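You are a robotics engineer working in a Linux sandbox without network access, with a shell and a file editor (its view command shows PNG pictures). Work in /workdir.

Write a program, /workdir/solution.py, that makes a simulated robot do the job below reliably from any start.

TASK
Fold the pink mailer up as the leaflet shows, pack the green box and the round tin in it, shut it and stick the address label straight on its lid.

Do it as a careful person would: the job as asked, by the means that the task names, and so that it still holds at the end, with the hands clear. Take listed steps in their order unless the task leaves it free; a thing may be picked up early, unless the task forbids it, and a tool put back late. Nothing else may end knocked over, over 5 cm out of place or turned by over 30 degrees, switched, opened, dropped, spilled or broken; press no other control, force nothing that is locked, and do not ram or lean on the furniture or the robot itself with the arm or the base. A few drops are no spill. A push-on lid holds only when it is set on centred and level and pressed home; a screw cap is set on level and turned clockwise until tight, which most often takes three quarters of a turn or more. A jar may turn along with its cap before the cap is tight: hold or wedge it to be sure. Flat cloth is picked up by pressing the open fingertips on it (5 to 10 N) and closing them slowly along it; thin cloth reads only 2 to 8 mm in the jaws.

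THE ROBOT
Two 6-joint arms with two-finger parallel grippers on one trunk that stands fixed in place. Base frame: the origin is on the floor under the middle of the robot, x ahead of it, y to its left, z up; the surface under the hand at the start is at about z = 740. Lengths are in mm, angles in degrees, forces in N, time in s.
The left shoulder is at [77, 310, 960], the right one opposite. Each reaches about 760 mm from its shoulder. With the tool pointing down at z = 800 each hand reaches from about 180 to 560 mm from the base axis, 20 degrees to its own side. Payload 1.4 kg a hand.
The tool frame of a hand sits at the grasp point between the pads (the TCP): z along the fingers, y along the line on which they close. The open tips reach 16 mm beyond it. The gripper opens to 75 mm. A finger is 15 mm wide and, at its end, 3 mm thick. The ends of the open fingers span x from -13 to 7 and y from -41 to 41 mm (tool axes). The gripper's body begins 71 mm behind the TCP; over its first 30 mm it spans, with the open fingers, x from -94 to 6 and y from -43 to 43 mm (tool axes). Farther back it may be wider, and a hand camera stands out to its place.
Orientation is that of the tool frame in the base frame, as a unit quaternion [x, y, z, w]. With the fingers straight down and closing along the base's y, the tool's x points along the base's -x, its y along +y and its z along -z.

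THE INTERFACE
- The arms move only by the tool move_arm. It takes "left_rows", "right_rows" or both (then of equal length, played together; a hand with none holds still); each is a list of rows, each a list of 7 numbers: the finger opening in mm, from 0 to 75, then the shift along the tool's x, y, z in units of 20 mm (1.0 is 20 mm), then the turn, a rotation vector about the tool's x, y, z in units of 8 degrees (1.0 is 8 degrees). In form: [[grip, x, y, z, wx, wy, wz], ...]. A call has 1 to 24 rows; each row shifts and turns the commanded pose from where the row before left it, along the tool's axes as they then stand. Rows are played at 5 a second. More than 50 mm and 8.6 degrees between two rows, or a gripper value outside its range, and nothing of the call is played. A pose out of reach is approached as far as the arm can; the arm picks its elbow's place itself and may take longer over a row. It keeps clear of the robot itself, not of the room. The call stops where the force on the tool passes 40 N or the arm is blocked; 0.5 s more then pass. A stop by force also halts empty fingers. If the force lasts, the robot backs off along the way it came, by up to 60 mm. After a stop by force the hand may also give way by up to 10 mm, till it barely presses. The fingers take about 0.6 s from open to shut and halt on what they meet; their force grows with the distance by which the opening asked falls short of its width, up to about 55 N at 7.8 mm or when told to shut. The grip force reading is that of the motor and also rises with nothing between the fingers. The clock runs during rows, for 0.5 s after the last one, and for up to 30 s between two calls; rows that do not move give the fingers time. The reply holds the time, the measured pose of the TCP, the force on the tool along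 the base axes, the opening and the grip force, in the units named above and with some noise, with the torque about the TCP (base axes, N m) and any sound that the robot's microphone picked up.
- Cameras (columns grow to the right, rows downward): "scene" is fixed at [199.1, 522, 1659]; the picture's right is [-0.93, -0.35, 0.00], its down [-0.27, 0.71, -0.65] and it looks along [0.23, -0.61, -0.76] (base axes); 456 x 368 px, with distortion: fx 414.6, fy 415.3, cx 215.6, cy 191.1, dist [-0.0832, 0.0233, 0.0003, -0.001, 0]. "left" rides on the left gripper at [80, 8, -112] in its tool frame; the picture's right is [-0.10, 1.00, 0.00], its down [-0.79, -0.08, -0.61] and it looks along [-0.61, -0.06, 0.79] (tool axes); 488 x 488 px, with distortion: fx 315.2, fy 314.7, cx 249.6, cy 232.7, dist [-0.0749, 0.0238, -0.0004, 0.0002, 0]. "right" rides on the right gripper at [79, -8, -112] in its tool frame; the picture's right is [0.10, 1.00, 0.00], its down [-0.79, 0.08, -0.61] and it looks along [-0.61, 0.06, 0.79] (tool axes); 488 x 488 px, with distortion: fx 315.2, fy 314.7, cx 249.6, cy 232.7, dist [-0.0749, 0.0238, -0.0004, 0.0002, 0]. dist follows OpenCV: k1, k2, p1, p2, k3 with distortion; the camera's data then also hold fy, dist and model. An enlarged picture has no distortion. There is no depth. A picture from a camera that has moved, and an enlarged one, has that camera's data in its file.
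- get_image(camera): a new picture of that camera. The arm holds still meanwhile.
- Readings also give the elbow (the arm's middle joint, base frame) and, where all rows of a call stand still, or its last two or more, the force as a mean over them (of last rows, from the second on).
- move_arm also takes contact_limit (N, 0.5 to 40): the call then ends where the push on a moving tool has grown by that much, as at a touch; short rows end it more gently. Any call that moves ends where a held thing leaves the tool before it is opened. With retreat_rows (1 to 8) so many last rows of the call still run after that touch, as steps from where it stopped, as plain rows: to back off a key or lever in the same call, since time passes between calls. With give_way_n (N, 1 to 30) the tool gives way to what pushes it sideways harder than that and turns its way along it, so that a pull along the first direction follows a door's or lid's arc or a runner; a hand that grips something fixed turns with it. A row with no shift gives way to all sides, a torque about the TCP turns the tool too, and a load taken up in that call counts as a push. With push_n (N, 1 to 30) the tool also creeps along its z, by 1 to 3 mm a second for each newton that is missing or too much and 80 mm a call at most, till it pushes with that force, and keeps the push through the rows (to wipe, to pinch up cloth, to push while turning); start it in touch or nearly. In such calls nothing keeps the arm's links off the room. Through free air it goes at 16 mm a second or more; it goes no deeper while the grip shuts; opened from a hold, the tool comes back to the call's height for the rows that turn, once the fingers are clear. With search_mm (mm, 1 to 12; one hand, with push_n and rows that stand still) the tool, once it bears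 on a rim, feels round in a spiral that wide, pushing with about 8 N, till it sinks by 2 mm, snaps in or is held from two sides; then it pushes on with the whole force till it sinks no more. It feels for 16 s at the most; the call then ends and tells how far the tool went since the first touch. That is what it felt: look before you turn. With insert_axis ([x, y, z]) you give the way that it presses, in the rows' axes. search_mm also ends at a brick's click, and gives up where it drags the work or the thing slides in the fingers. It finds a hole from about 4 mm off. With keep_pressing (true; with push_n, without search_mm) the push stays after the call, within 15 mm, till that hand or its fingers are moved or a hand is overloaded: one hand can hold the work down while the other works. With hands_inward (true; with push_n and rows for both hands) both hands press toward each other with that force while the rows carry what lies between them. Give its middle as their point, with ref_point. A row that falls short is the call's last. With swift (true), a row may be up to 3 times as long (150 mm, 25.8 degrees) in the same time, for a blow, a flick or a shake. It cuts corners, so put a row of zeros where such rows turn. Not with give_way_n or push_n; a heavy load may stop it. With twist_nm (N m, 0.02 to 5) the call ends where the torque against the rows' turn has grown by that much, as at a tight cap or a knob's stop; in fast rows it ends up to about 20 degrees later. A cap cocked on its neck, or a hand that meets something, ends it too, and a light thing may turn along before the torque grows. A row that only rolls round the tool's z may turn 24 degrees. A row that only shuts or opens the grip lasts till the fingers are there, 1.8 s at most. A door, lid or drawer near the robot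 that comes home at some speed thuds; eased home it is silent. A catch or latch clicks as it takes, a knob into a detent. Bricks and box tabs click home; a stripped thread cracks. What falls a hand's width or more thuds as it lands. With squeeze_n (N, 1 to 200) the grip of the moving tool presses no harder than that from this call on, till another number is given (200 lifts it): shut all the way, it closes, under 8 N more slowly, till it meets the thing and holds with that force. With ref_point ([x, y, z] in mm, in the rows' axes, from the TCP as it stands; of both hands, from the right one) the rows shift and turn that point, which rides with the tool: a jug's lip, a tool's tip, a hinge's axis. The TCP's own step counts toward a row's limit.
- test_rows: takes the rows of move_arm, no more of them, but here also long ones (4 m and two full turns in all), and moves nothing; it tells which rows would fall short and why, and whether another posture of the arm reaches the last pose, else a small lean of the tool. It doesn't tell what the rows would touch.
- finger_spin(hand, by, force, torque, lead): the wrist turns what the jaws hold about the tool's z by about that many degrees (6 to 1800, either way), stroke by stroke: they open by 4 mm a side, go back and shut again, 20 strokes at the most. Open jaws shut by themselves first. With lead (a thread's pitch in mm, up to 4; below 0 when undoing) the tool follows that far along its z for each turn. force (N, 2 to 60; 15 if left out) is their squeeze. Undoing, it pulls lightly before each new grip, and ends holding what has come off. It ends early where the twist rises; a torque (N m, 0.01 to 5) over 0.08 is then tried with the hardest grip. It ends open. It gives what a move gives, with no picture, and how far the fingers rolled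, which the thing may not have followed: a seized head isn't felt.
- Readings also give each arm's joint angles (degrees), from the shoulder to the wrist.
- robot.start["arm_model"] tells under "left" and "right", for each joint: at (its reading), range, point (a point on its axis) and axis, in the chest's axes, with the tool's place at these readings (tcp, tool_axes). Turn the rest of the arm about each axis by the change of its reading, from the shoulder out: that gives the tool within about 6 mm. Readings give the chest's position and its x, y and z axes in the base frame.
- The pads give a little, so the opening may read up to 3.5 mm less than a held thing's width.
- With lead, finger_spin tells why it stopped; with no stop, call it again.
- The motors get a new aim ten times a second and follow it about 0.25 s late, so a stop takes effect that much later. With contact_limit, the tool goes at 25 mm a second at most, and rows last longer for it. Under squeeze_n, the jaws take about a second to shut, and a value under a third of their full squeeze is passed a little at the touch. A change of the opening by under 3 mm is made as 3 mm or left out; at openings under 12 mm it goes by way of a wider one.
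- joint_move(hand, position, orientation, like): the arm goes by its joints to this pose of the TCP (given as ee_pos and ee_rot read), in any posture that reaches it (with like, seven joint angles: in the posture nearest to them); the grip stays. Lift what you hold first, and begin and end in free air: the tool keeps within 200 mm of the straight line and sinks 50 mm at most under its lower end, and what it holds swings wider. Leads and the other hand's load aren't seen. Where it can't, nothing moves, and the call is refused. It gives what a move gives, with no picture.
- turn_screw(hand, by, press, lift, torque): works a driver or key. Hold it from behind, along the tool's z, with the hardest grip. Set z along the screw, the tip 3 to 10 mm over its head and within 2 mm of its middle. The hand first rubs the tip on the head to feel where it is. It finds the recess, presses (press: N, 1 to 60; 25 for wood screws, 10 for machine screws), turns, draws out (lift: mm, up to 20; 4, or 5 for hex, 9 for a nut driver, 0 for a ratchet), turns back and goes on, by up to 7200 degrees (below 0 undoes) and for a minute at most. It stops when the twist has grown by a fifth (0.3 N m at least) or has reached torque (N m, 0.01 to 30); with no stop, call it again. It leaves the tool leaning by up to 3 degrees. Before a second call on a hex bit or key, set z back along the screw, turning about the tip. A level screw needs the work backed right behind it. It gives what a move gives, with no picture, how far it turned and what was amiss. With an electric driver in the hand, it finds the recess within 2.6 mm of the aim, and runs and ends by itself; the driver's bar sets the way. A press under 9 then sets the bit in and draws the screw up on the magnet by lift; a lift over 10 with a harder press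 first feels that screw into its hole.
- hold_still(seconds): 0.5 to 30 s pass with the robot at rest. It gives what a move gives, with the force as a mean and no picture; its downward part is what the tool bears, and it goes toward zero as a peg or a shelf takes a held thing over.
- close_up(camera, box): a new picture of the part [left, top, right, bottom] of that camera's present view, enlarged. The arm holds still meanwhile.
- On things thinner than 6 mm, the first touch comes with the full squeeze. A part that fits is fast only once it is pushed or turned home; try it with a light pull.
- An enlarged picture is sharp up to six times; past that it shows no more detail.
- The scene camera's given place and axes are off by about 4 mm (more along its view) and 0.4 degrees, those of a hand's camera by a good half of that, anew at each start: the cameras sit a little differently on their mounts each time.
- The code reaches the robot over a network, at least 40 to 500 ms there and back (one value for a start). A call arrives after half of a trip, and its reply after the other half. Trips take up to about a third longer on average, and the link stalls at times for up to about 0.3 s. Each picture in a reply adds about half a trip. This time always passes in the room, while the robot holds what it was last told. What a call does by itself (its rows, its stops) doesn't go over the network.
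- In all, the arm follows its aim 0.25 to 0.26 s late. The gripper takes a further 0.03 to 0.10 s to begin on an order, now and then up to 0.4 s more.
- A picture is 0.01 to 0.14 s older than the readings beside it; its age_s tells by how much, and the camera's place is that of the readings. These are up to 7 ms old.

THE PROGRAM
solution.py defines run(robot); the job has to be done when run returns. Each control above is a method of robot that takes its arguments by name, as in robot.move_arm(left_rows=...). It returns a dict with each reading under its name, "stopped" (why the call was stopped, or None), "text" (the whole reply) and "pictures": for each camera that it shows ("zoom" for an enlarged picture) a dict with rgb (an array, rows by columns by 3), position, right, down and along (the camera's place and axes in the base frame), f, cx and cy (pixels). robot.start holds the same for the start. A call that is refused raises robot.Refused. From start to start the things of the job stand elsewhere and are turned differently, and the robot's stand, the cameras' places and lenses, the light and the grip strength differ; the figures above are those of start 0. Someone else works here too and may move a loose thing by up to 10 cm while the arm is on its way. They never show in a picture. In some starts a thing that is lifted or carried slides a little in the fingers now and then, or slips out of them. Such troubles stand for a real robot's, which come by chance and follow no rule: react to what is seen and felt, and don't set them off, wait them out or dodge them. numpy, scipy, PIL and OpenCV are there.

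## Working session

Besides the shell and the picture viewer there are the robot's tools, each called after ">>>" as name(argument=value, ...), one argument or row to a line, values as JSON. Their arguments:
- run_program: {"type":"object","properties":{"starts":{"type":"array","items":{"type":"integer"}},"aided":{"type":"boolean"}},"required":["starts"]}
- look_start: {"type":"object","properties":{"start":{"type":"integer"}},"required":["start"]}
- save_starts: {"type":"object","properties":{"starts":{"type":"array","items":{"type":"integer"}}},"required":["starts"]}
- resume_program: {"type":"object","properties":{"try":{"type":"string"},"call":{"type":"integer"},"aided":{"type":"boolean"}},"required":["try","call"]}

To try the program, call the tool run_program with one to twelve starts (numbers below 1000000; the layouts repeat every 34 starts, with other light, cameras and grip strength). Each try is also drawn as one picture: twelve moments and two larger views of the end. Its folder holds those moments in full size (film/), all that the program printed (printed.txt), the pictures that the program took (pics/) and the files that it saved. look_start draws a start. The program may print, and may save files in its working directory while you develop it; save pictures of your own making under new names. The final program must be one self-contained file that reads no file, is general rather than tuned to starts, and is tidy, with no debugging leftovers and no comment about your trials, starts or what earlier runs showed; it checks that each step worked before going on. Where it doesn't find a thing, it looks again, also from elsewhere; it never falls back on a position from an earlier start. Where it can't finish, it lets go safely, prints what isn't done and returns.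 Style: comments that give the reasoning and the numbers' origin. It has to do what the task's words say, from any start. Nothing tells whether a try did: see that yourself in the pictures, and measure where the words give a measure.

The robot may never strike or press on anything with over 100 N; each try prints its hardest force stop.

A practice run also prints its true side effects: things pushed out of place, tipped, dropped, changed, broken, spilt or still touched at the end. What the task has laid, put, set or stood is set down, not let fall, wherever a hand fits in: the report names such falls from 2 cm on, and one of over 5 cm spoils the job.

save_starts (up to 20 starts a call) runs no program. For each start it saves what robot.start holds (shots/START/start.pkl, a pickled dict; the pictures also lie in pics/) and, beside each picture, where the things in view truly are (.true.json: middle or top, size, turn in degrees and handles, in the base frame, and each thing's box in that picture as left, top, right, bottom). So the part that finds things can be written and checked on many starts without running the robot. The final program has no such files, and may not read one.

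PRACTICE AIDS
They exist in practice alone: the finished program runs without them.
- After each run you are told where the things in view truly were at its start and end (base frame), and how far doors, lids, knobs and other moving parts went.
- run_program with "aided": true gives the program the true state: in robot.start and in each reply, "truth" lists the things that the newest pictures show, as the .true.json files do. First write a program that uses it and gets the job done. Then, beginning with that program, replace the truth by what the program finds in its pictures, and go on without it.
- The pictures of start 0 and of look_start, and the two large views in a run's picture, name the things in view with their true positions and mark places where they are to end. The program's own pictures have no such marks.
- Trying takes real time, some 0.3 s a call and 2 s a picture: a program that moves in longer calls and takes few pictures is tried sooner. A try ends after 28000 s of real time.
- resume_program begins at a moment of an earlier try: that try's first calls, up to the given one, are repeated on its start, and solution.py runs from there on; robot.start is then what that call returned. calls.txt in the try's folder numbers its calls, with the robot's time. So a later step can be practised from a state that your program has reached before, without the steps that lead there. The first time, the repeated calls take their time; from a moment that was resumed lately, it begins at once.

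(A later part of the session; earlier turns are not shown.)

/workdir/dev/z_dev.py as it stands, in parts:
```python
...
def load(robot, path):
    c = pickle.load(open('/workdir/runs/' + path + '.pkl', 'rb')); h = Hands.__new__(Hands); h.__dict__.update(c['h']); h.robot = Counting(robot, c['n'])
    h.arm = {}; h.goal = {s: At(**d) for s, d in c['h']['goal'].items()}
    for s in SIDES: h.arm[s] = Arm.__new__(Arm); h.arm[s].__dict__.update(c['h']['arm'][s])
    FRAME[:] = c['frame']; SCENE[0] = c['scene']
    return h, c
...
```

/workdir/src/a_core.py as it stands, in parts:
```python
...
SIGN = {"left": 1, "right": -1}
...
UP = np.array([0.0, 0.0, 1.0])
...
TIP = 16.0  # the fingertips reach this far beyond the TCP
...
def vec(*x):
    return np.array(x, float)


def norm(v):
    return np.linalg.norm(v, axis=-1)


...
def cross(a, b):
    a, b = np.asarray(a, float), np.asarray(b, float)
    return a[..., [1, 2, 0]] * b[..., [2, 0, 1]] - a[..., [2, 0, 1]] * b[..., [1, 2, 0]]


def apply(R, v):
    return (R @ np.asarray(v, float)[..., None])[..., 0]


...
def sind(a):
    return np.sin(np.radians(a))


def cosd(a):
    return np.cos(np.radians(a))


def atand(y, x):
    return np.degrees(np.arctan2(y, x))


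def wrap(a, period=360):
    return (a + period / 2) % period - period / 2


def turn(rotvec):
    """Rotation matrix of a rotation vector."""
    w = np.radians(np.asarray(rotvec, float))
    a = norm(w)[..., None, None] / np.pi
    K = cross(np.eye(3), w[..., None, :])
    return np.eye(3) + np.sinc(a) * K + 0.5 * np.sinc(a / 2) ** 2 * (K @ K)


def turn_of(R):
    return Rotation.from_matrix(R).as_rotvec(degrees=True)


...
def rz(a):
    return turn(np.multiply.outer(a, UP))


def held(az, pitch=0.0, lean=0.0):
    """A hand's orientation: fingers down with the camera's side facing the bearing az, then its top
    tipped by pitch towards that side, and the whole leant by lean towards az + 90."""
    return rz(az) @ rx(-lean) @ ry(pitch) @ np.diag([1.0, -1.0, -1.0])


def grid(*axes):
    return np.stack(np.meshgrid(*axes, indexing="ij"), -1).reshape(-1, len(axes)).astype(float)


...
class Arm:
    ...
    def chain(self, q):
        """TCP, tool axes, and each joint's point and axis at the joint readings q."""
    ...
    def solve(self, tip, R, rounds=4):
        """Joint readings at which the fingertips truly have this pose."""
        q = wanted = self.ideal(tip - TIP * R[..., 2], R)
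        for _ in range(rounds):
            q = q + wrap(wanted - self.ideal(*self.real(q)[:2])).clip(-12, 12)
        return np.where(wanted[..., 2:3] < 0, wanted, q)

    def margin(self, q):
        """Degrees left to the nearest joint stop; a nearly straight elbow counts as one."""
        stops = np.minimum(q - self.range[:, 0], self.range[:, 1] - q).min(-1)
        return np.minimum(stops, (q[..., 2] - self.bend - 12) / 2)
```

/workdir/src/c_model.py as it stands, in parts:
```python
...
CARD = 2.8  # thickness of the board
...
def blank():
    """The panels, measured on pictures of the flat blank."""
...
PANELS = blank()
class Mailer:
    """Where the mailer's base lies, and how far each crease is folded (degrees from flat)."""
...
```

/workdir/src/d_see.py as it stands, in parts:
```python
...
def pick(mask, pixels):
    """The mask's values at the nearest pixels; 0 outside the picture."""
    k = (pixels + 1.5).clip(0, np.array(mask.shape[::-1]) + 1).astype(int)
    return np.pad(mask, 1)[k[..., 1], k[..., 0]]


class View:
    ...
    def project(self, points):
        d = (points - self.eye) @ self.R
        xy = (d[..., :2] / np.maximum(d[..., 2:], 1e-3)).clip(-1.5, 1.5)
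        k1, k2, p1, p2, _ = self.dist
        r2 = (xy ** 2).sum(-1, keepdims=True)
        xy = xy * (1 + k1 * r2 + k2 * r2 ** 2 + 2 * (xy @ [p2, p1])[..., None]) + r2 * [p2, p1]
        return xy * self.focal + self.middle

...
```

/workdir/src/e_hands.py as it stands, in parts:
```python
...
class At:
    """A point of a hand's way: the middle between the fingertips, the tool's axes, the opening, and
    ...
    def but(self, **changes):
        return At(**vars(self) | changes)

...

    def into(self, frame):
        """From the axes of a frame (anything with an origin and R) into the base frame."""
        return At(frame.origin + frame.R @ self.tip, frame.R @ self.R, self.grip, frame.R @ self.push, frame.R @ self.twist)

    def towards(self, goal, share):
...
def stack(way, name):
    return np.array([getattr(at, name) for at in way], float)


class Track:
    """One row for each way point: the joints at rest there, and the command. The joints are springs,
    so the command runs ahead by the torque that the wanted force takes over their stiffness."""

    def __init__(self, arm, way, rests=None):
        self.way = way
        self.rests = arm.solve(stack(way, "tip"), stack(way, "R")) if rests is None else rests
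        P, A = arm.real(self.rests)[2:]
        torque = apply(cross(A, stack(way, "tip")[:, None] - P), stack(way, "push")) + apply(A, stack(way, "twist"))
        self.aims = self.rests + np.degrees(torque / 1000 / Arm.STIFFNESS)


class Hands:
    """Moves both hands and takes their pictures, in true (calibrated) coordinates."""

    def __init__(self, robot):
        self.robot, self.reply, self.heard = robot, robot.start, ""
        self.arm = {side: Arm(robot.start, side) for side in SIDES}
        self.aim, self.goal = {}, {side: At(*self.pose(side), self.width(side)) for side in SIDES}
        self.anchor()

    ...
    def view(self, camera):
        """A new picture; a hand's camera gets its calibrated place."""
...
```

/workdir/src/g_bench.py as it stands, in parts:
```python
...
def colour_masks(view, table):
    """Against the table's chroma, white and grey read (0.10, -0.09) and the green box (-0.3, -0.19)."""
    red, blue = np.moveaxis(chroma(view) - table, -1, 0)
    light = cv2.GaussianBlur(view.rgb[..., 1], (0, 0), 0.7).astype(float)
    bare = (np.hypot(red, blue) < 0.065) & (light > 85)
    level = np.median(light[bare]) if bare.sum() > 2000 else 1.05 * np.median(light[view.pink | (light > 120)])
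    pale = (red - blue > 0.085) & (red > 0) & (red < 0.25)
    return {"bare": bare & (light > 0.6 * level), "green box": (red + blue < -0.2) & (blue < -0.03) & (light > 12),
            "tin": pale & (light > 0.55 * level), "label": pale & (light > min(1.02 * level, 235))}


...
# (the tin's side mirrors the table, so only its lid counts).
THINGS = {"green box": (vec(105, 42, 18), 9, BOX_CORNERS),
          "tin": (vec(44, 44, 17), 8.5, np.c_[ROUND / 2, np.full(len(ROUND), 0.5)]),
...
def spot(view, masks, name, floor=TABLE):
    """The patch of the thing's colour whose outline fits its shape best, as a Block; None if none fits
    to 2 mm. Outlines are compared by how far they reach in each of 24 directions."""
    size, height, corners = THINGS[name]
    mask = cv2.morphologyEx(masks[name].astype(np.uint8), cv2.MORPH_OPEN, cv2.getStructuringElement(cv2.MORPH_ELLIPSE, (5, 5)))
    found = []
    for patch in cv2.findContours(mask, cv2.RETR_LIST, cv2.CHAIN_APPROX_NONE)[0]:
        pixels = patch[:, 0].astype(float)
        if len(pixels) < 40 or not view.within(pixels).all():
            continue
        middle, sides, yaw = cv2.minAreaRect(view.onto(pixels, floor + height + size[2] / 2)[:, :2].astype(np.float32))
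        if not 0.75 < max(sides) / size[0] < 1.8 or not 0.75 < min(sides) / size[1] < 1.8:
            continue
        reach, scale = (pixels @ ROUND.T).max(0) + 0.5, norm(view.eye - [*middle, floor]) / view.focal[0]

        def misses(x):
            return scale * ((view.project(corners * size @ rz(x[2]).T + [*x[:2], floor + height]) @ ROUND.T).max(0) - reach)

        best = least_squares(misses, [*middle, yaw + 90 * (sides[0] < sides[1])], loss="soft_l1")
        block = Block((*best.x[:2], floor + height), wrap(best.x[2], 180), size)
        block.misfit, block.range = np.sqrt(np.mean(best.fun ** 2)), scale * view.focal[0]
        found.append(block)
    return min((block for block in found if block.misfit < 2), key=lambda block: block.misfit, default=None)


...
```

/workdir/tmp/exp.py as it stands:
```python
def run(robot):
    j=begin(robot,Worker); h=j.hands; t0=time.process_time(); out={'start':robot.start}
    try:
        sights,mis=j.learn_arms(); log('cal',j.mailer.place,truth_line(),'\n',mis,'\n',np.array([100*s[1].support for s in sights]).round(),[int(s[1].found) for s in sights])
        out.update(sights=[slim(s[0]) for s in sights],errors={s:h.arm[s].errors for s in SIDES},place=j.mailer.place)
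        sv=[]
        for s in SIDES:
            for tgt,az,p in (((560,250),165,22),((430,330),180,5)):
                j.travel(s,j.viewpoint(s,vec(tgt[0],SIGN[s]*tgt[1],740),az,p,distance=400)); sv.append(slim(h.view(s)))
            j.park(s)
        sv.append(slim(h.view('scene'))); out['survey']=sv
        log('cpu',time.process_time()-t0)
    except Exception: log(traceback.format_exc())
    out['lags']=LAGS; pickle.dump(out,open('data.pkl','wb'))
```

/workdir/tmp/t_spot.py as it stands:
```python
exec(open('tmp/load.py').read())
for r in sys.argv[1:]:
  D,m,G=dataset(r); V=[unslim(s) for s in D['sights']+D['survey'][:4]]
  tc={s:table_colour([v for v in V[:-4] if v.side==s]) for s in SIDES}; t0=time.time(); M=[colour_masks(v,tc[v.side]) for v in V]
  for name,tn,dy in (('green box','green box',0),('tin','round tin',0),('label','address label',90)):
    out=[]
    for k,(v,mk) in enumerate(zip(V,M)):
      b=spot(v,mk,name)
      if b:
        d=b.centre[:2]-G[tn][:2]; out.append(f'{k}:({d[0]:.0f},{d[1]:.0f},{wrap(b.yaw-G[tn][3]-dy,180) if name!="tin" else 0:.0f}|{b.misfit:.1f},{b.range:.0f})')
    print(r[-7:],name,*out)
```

```bash
cd /workdir; python3 - <<'E'
s=open('src/g_bench.py').read()
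s=s.replace('''    return {"bare": bare & (light > 0.6 * level), "green box": (red + blue < -0.2) & (blue < -0.03) & (light > 12),
''','''    # Blur gives the dark box's outermost pixel the colour of its brighter surroundings.
    green = cv2.dilate(((red + blue < -0.2) & (blue < -0.03) & (light > 12)).astype(np.uint8), np.ones((3, 3)))
    return {"bare": bare & (light > 0.6 * level), "dark": light < 0.7 * level, "green box": green,
''')
s=s.replace("vec(105, 42, 18)","vec(106, 41, 18)")
s=s.replace('''        found.append(block)
    return min((block for block in found if block.misfit < 2), key=lambda block: block.misfit, default=None)
''','''        # Other white cards do not lie on a dark feeder.
        beside = view.project(block.centre + grid([10, 30, 50], [-42, 42], [0]) @ rz(block.yaw).T)
        if block.misfit < 2 and (name != "label" or pick(masks["dark"], beside).mean() > 0.6):
            found.append(block)
    return min(found, key=lambda block: block.misfit, default=None)
''')
open('src/g_bench.py','w').write(s)
s=open('src/e_hands.py').read()
s=s.replace('''    def into(self, frame):
        """From the axes of a frame (anything with an origin and R) into the base frame."""
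        return At(frame.origin + frame.R @ self.tip, frame.R @ self.R, self.grip, frame.R @ self.push, frame.R @ self.twist)
''','''    def into(self, side, origin, yaw):
        """A point of a left hand's way in a thing's own axes, as this hand's in the base frame."""
        mirror = np.diag([1, SIGN[side], 1])
        M = rz(yaw) @ mirror
        return At(origin + M @ self.tip, M @ self.R @ mirror, self.grip, M @ self.push, SIGN[side] * M @ self.twist)
''')
a=s.index('    """One row for each way point'); b=s.index('class Hands')
s=s[:a]+'''    """One row for each way point, with the joint angles to command there."""

    def __init__(self, arm, way, rests=None):
        rests = arm.solve(stack(way, "tip"), stack(way, "R")) if rests is None else rests
        self.way, self.aims = way, rests + arm.lead(rests, stack(way, "push"), stack(way, "twist"))


'''+s[b:]
open('src/e_hands.py','w').write(s)
s=open('src/a_core.py').read()
s=s.replace('''    def margin(self, q):''','''    def lead(self, q, push, twist=(0, 0, 0)):
        """The joints are springs: for a force at the fingertips the command must run ahead this far."""
        p, R, P, A = self.chain(q)
        torque = apply(cross(A, (p + TIP * R[..., 2])[..., None, :] - P), push) + apply(A, twist)
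        return np.degrees(torque / 1000 / self.STIFFNESS)

    def margin(self, q):''')
open('src/a_core.py','w').write(s)
E
python3 tmp/t_spot.py 077_start37 077_start65 078_start75 078_start83 078_start85 | grep -v ' tin'
cat > src/h_ways.py <<'E'


# ---------------------------------------------------------------------------- the hands' ways
# All are given for the left hand in the mailer's axes; the right hand does the mirror image.
# A crease keeps only a little over half of the angle it was bent to, so each is bent well past
# where it is to stay, and held there some seconds.

def along(angle):
    """The direction this far up from the u axis."""
    return vec(cosd(angle), 0, sind(angle))


def aside(angle):
    """The direction this far up from the v axis."""
    return vec(0, cosd(angle), sind(angle))


def touch(point, R, grip, finger, push=(0, 0, 0)):
    """One fingertip at the point: finger 1 is the rear or outer one, -1 the other."""
    arm = finger * grip / 2 * R[:, 1]
    return At(point - arm, R, grip, push, cross(arm, push))


BACK_CREASE, FRONT_CREASE, LID_CREASE = vec(54, 0, 1.4), vec(-54, 0, 1.4), vec(54, 0, 59.4)
WALL, LID = 58.0, 104.0  # height of the walls, length of the lid


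def on_base(wall, press=0.0):
    """Holds the base down, clear of the other hand that raises this wall."""
    point, pitch, grip = ((-20, 65, -2), 30, 75) if wall == "back" else ((22, 58, -2), 42, 38)
    return At(point, held(90, pitch), grip, (0, 0, -press))


def pinch(wall, start):
    """Starts a crease in the flat blank. One fingertip presses the base, the other squeezes against
    the cut edge beyond the crease, and the hand leans over the first so that friction lifts the edge.
    Gives the hand's place with open jaws, the way out to the edge, the press, and the leaning way."""
    edge, bearing, pitch, most = ((109.7, 97), 14.7, 3, 44) if wall == "back" else ((-111.5, 68), 180, 14, 32)
    hinge, out, axis = PANELS[wall].hinge, PANELS[wall].out, PANELS[wall].axis
    across = rz(bearing)[:, 0]

    def rim(angle):
        return hinge + turn(axis * angle) @ (vec(*edge, CARD / 2) - hinge)

    inner = vec(*rim(start)[:2], CARD) - 74.5 * across
    level = held(90 + wrap(bearing, 180), pitch)
    upright, above = turn(axis * -2) @ level, rim(start)[2] - 1.5
    middle, hold = inner + 37.5 * across - 4 * UP, -16 * UP - 3 * across
    way = []
    for angle in np.arange(start + 2, 135, 4.0):
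        span = rim(angle) - inner
        tilt = atand(span[2], span @ out) - np.degrees(np.arcsin(above / np.hypot(span @ out, span[2])))
        if tilt > most:
            break
        Q = turn(axis * tilt)
        jaws = Q @ across * (span @ Q @ across) / 2
        lift = 2 * turn(axis * angle) @ UP
        way.append(At(inner + jaws - 2 * UP, Q @ upright, 30, hold, cross(-jaws, hold) + cross(span, lift)))
    return At(middle, turn(axis * -3) @ level, 75), across, At(middle, upright, 75, hold, cross(-25 * across, -16 * UP)), way


def behind_wing(start, back, force=1.5, gap=0.0):
    """The rear finger behind the lid's wing, which a started back crease has lifted off the table.
    Drawn forward it raises lid and back wall; the lid lags and its own crease gives 22 degrees."""
    depth = min(144 * sind(start), 42)
    lid = back + np.interp(back - start, [0, 33, 100], [0, 22, 33])
    point = BACK_CREASE + WALL * along(back) + 86 * along(lid) + [gap, np.interp(back, [20, 50], [121, 100]), 0]
    depth = np.interp(back - start, [0, 5, 15, 40], [depth - 2, depth + 3, depth + 5, 32])
    return touch(point - depth * along(88), held(90, np.interp(back, [20, 50], [32, 45]), -2),
                 np.interp(back, [35, 65], [75, 45]), 1, (-force, 0, 0))


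def on_lid(back, grip, lid=None, press=0.0, bend=0.0):
    """Astride the lid's middle, the back wall and the lid at these angles to the table; bend is the
    torque on the back crease (N mm)."""
    lid = back if lid is None else lid
    tip, push = BACK_CREASE + WALL * along(back) + 62 * along(lid) + [0, 62, 0], vec(0, 0, -press)
    return At(tip, held(90, 45, lid - 90), grip, push, cross(BACK_CREASE + [0, 20, 0] - tip, push) - [0, bend, 0])


def before_front(start, angle, force, gap=0.0):
    """The front finger's pad against the front wall's edge, and from 90 degrees on its tip on the wall."""
    depth = np.interp(angle, [min(start, 39), 40, 90], [min(57.5 * sind(start) + 1, 24), 16, 15])
    lean = np.interp(angle, [30, 80, 135], [-12, 0, 10])
    R, face = held(90, 35, -lean), along(90 - angle)
    way, finger = along(-lean), along(90 - lean)
    point = FRONT_CREASE + [0, 35, 0] + 57.5 * along(180 - angle) - 1.4 * face - gap * way
    point -= depth * (finger if angle < 90 + lean else along(180 - angle))
    way = way + np.clip((face @ finger) / (face @ way), -0.8, 0.8) * finger  # friction carries the rest
    return touch(point, R, np.interp(angle, [40, 90], [50, 36]), -1, force * way / (way @ face))


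def on_front(grip, press=0.0, angle=88):
    """Astride the upright front wall, near its top."""
    return At(FRONT_CREASE + [0, 45, 0] + 36 * along(180 - angle), held(90, 42, 90 - angle), grip, (0, 0, -press))


def behind_flap(flap, mailer, angle, force=0.0, gap=0.0):
    """The shut fingers behind an ear or the wing, 38 mm from its crease, to sweep it inward."""
    if flap == "wing":
        root, face, R = LID_CREASE + [0, 77, 55], along(180), held(90, 60)
    else:
        lean, back = np.interp(angle, [0, 70], [5, 0]), flap == "back ear"
        wall = mailer.folds["back"] if back else 180 - mailer.folds["front"]
        root = (BACK_CREASE + 10 * along(wall) if back else FRONT_CREASE + 14 * along(wall)) + [0, 85, 0]
        face, R = along(wall + (90 if back else -90)), held(90, 46 if back else 32, lean)
    out, way = face * sind(angle) + aside(0) * cosd(angle), face * cosd(angle) - aside(0) * sind(angle)
    return At(root + 38 * out - (gap + np.interp(angle, [0, 45], [3.9, 6.4])) * way, R, 0, force * way * [1, 1, 0])


SIDE_CREASE = vec(0, 88.3, 1.4)


def outer_finger(v, z, lean, grip, push=(0, 0), u=-22, pitch=16, finger=1):
    """For the side wall the hand comes from the front and leans outward; push is inward and upward."""
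    return touch(vec(u, v, z), held(180, pitch, -lean), grip, finger, (0, -push[0], push[1]))


def under_side(outer, reach, depth, lean, grip, force=0.0, **where):
    """The outer finger's pad under the side flap, `reach` from its crease, the tip `depth` further in."""
    point = SIDE_CREASE + reach * aside(outer) + 1.4 * aside(outer - 90) - depth * aside(max(outer, 90 - lean))
    return outer_finger(*point[1:], lean, grip, force * vec(sind(outer), cosd(outer)), **where)


def on_side(outer, top, grip, force=0.0, pitch=17):
    """Astride the side flap at the strip that becomes the wall's top."""
    tip = SIDE_CREASE + WALL * aside(outer) + 2.5 * aside(outer + top) - [24, 0, 0]
    return At(tip, held(180, pitch, outer + top - 90), grip, force * aside(outer - 90))


# The outer finger stands the outer wall up while the inner one bends the flap over into the box;
# then the jaws close on both walls, and the inner wall's tabs go home in the base's slots.
ROLL_UP = [outer_finger(178, 120, 35, 10, finger=-1), outer_finger(180, 92, 42, 20, finger=-1),
           outer_finger(160, 66, 46, 40, finger=-1), outer_finger(153, 28, 46, 50),
           under_side(44, WALL, 15, 46, 50, 1), under_side(60, WALL, 12, 46, 50, 2),
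           under_side(75, WALL, 11, 44, 50, 2.5, pitch=19), under_side(90, WALL, 10, 38, 48, 3, u=-16, pitch=21)]
ROLL_IN = [outer_finger(90, z, lean, grip, push, u=-16, pitch=21) for z, lean, grip, push in (
    (45, 20, 44, (2, -2)), (36, 8, 44, (1, -2)), (26, 0, 37, (0, -1.5)), (14, 0, 32, (0, 0)), (14, 0, 20, (0, 0)), (15, 0, 10, (0, 0)))]


def on_roll(z, grip, press=0.0):
    return At((-14, 85, z), held(180, 20), grip, (0, 0, -press))


def on_tuck(tuck, grip, press=0.0, share=0.0):
    """Astride the tuck flap of the upright lid. With share 1 the hand bends the tuck's crease with
    250 N mm, and leans on the lid so that the lid's own crease stays as it is."""
    lid = 90 + 6 * share
    ridge = LID_CREASE + [0, 26, 0] + LID * along(lid)
    tip, push = ridge + 35 * along(lid + tuck), -press * along(lid) - share * along(lid + 90)
    return At(tip, held(90, 15, lid + tuck - 90), grip, push, cross(ridge - tip, push) - [0, 250 * share, 0])


def over_ridge(lid, tuck, lean, grip, on_tuck=0.0, on_lid=0.0, squeezed=0.0, reach=36):
    """The jaws over the ridge between lid and tuck, the front fingertip on the tuck. It gives both
    creases these torques (N mm), until the jaws' squeeze takes the tuck's over (squeezed = 1)."""
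    bearing = 90 + lid + tuck
    point = LID_CREASE + [0, 26, 0] + LID * along(90 + lid) + reach * along(bearing) + 1.4 * along(bearing - 90)
    across = on_tuck / reach
    lengthwise = (on_lid - across * (reach + LID * cosd(tuck))) / (LID * sind(max(tuck, 20)))
    at = touch(point, held(90, 15, lean), grip, -1, (1 - squeezed) * (across * along(bearing + 90) + lengthwise * along(bearing)))
    return at.but(push=at.push - UP * squeezed * on_lid / max(54 - at.tip[0], 40))


def atop_lid(lid, lean, grip, force):
    """The rear fingertip on the lid, 72 mm from its crease."""
    point = LID_CREASE + [0, 26, 0] + 72 * along(90 + lid) + 1.4 * along(lid)
    return touch(point, held(90, 15, lean), grip, 1, force * along(180 + lid))


# The tuck must point back at the lid by 115 degrees or so to pass inside the front wall.
SHUTTING = [[over_ridge(6, 50, 0, 60, 60, 110), over_ridge(12, 62, 0, 60, 150, 200), over_ridge(18, 76, 0, 60, 230, 230),
             over_ridge(25, 95, -2, 52, 250, 250)],
            [over_ridge(28, 112, -2, 42, 220, 250, 0.5, 32)] + [over_ridge(34, 118, 2, 34, 220, 230, 1, 32)] * 2,
            [over_ridge(lid, tuck, lean, 34, 250, 200, 1, 32) for lid, tuck, lean in ((48, 118, 16), (60, 118, 28), (71, 116, 36))],
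            [atop_lid(72, 25, 48, 3.5), atop_lid(74, 5, 60, 4), atop_lid(80, -4, 60, 4)], [atop_lid(90, -6, 60, 7)]]


def at_label(depth, z, grip, lean=60):
    """In the label's axes: the fingertips this far in from its near edge, the hand laid back."""
    return At((depth - 40, 0, z), held(90, 0, lean), grip)
E
mv src/h_worker.py src/i_worker.py; cat > tmp/t.py <<'E'
# compare the ported ways with the old helpers
exec(open('tmp/load.py').read())
New=dict(globals()); O=dict(New); exec(open('tmp/lib.py').read(),O)
class J:
    mailer=Mailer((0,0,0),np.eye(3),{'back':66,'front':86})
    def at(s,p,R=None,g=None,push=(0,0,0),twist=(0,0,0)): return At(p,R,g,push,twist)
j=J(); R_=lambda a:a.into('right',np.zeros(3),0)
def cmp(n,a,b): print(n,*[f'{x:.1f}' for x in (norm(a.tip-b.tip),norm(turn_of(a.R.T@b.R)),a.grip-b.grip,norm(a.push-b.push),norm(a.twist-b.twist))])
cmp('lid',O['lid'](j,120,120,0,push=(0,0,-9),M=250),on_lid(120,0,press=9,bend=250))
for t in (16,50,100,136): cmp('fr',O['fr'](j,t,np.interp(t,[16,40,90],[57.5*sind(16)+1,16,15]),np.interp(t,[30,80,135],[-12,0,10]),np.interp(t,[40,90],[50,36]),4),R_(before_front(16,t,4)))
cmp('wall',O['onwall'](j,'right',84,30,**O['W_']),R_(on_front(30,angle=84)))
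for e in (0,60,140):
  cmp('be',O['ear'](j,'right','back',e,2,pitch=46,hz=10),R_(behind_flap('back ear',j.mailer,e,2))); cmp('fe',O['ear'](j,'right','front',e,2,pitch=32,hz=14),R_(behind_flap('front ear',j.mailer,e,2))); cmp('w',O['wing'](j,'right',e,2),R_(behind_flap('wing',j.mailer,e,2)))
cmp('under',O['under'](j,'right',32,g=44,pitch=16,lean=46),R_(under_side(32,121,24,46,44,1.5)))
cmp('corner',O['corner'](j,'right',60,12,46,50,2),R_(ROLL_UP[5])); cmp('upper',O['upper'](j,'right',180,92,42,20,u=-22,pitch=16),R_(ROLL_UP[1]))
cmp('tgrip',O['tgrip'](j,'right',28,70,0,4),R_(on_side(28,70,0,4)))
cmp('tuck',O['ontuck'](j,'right',60,0,lam=6,push=6,fwd=-1,M=250,b=35,v=26,pitch=15),R_(on_tuck(60,0,6,1)))
cmp('vee',O['vee2'](j,'right',18,76,0,60,230,230),R_(SHUTTING[0][2])); cmp('vee',O['vee2'](j,'right',28,112,-2,42,220,250,.5,b=32),R_(SHUTTING[1][0])); cmp('onlid',O['onlid'](j,'right',74,72,5,60,4),R_(SHUTTING[3][1]))
cmp('LB',O['LB']((0,0,0),0,12,3,60,10),R_(at_label(12,3,10)))
E
python3 tmp/t.py
```

```text
start37 green box 1:(2,3,1|0.9,680) 13:(0,2,1|0.8,531) 16:(1,-1,-0|0.8,561) 21:(-1,5,-0|0.7,680) 22:(1,-1,0|0.9,366)
start37 label 7:(5,3,-5|1.9,501) 17:(2,1,-1|1.6,472) 24:(0,0,1|1.3,353)
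start65 green box 1:(2,5,-2|1.8,723) 8:(1,3,-1|0.9,488) 11:(-0,9,-2|1.7,577) 12:(1,3,-0|1.3,514) 14:(-0,3,-6|1.7,594) 15:(2,3,-2|1.1,503) 16:(5,2,-4|1.3,492) 18:(4,2,-1|1.4,454) 19:(2,2,-4|1.0,515) 21:(2,4,-2|1.2,622) 23:(2,1,-1|1.1,364)
start65 label 1:(-0,0,-1|0.6,386) 12:(-88,646,-21|1.6,610) 20:(-3,-2,1|1.4,704) 24:(1,1,0|0.7,343)
start75 green box 1:(-1,3,1|1.4,742) 8:(0,5,1|1.6,490) 9:(1,3,1|1.1,521) 13:(-4,3,1|1.3,504) 16:(0,1,0|1.9,532) 18:(-2,5,1|1.2,498) 19:(0,4,0|1.5,621) 21:(-2,5,1|1.6,654) 22:(-0,2,1|0.7,318) 23:(-1,3,1|0.9,404)
start75 label 1:(2,1,1|0.6,357) 25:(1,1,1|0.6,385)
start83 green box 1:(1,4,-2|1.1,742) 8:(1,2,0|1.0,526) 9:(1,2,0|1.0,507) 13:(-2,2,-0|0.6,509) 15:(-1,2,-0|1.2,541) 16:(2,-0,-1|1.2,533) 18:(1,3,0|0.8,501) 19:(3,4,-1|1.7,625) 21:(1,4,-0|1.2,658) 22:(2,1,1|0.8,326) 23:(1,1,1|0.9,411)
start83 label 1:(-0,1,0|1.1,388) 3:(-2,0,1|1.1,525) 24:(-1,1,0|0.7,344) 25:(-0,1,0|1.2,421)
start85 green box 6:(1,-0,-0|1.2,612) 14:(-0,3,1|1.3,573) 19:(1,2,1|1.4,663) 22:(2,2,-0|0.7,513)
start85 label 24:(1,-0,1|0.9,382)
lid 0.0 0.0 0.0 0.0 0.0
fr 0.0 0.0 0.0 0.0 0.0
fr 0.0 0.0 0.0 0.0 0.0
fr 0.0 0.0 0.0 0.0 0.0
fr 0.0 0.0 0.0 0.0 0.0
wall 0.0 0.0 0.0 0.0 0.0
be 0.0 0.0 0.0 0.0 0.0
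fe 0.0 0.0 0.0 0.0 0.0
w 0.0 0.0 0.0 0.0 0.0
be 0.0 0.0 0.0 0.0 0.0
fe 0.0 0.0 0.0 0.0 0.0
w 0.0 0.0 0.0 0.0 0.0
be 0.0 0.0 0.0 0.0 0.0
fe 0.0 0.0 0.0 0.0 0.0
w 0.0 0.0 0.0 0.0 0.0
under 0.0 0.0 0.0 0.0 6.9
corner 0.0 0.0 0.0 0.0 13.8
upper 0.0 0.0 0.0 0.0 0.0
tgrip 0.0 0.0 0.0 0.0 0.0
tuck 0.0 0.0 0.0 0.0 0.0
vee 0.0 0.0 0.0 0.0 0.0
vee 0.0 0.0 0.0 0.0 0.0
onlid 0.0 0.0 0.0 0.0 0.0
LB 0.0 0.0 0.0 0.0 0.0
```

```bash
cd /workdir; ls; ls src tmp | head -120; wc -l src/*; cat mk.sh; cat tmp/load.py
```

```text
__pycache__
dev
dry.sh
last.sh
mk.sh
old
pics
runs
shots
solution.py
src
start0
tmp
src:
a_core.py
b_shape.py
c_model.py
d_see.py
e_hands.py
f_calibrate.py
g_bench.py
h_ways.py
i_worker.py
z_dev.py

tmp:
a.png
b.png
cal.py
dry
e.py
e1.py
exp.py
fake.py
fit.py
geo.py
lay.pkl
lay.py
lib.py
load.py
lv.py
m0.png
m1.png
m2.png
maps.py
mkcal.py
mont.py
o1.py
pre.py
rect.png
rect.py
res14.pkl
res5.pkl
s0.png
t.py
t_cal.py
t_spot.py
tab.py
  198 src/a_core.py
   70 src/b_shape.py
  135 src/c_model.py
  140 src/d_see.py
  129 src/e_hands.py
   27 src/f_calibrate.py
  117 src/g_bench.py
  181 src/h_ways.py
  141 src/i_worker.py
   64 src/z_dev.py
 1202 total
#!/bin/bash
# usage: mk.sh < experiment   : solution.py = src + dev aids + experiment
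cd /workdir; cat > tmp/exp.py; cat src/[a-y]_*.py src/z_dev.py tmp/exp.py > solution.py; python3 -m py_compile solution.py
import glob,pickle,time,json,sys
for _f in sorted(glob.glob('/workdir/src/[a-y]_*.py')): exec(compile(open(_f).read(),_f,'exec'))
np.set_printoptions(precision=2,suppress=True,linewidth=220)
def truth0(n):
    T={}
    for cc in ['scene','left','right']:
        for t in json.load(open(f'/workdir/shots/{n%34}/pics/000_{cc}.true.json'))['things']: T[t['name']]=t
    return T
def draw(view,m,size=None):
    im=view.rgb[...,::-1].copy(); S=2; im=cv2.resize(im,None,fx=S,fy=S,interpolation=cv2.INTER_CUBIC)
    for p in view.contour()[0]: 
        x,y=np.round((p+.5)*S-.5).astype(int)
        if 0<=y<im.shape[0] and 0<=x<im.shape[1]: im[y,x]=(0,255,255)
    if m is not None:
        P,W,_=m.edges(view.eye); k=view.sees(P)
        for p,kk in zip(view.project(P),k): cv2.circle(im,np.round((p+.5)*S-.5).astype(int).tolist(),2,(0,160,0) if kk else (255,0,0),-1)
    return im if size is None else cv2.resize(im,(size,size*im.shape[0]//im.shape[1]),interpolation=cv2.INTER_AREA)
def sheet(ims,cols,out='/workdir/tmp/a.png'):
    H=max(i.shape[0] for i in ims); W=max(i.shape[1] for i in ims)
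    ims=[cv2.copyMakeBorder(i,0,H-i.shape[0],0,W-i.shape[1],0) for i in ims]; ims+=[ims[0]*0]*(-len(ims)%cols)
    cv2.imwrite(out,np.vstack([np.hstack(ims[i:i+cols]) for i in range(0,len(ims),cols)]))
def label(im,t): cv2.putText(im,str(t),(4,18),0,.6,(0,0,0),4); cv2.putText(im,str(t),(4,18),0,.6,(0,255,255),1); return im
def unslim(d):
    v=View(dict(rgb=d['rgb'],position=d['eye'],right=d['R'][:,0],down=d['R'][:,1],along=d['R'][:,2],f=d['focal'][0],fy=d['focal'][1],cx=d['middle'][0],cy=d['middle'][1],dist=d['dist']),d['robot'])
    for k in ('side','joints','mount'):
        if k in d: setattr(v,k,d[k])
    return v
def dataset(r):
    D=pickle.load(open(f'/workdir/runs/{r}/data.pkl','rb')); n=int(r.split('start')[1]); T=truth0(n); t=T['pink mailer']
    a=vec(*t['centre'][:2],t['yaw']+90); b=D['place']; G={}
    for k,v in T.items():
        if "centre" not in v: continue
        G[k]=vec(*(rz(b[2]-a[2])[:2,:2]@(vec(*v['centre'][:2])-a[:2])+b[:2]),v['centre'][2],v.get('yaw',0)+b[2]-a[2])
    return D,Mailer((0,0,TABLE),np.eye(3)).placed(*b),G
```

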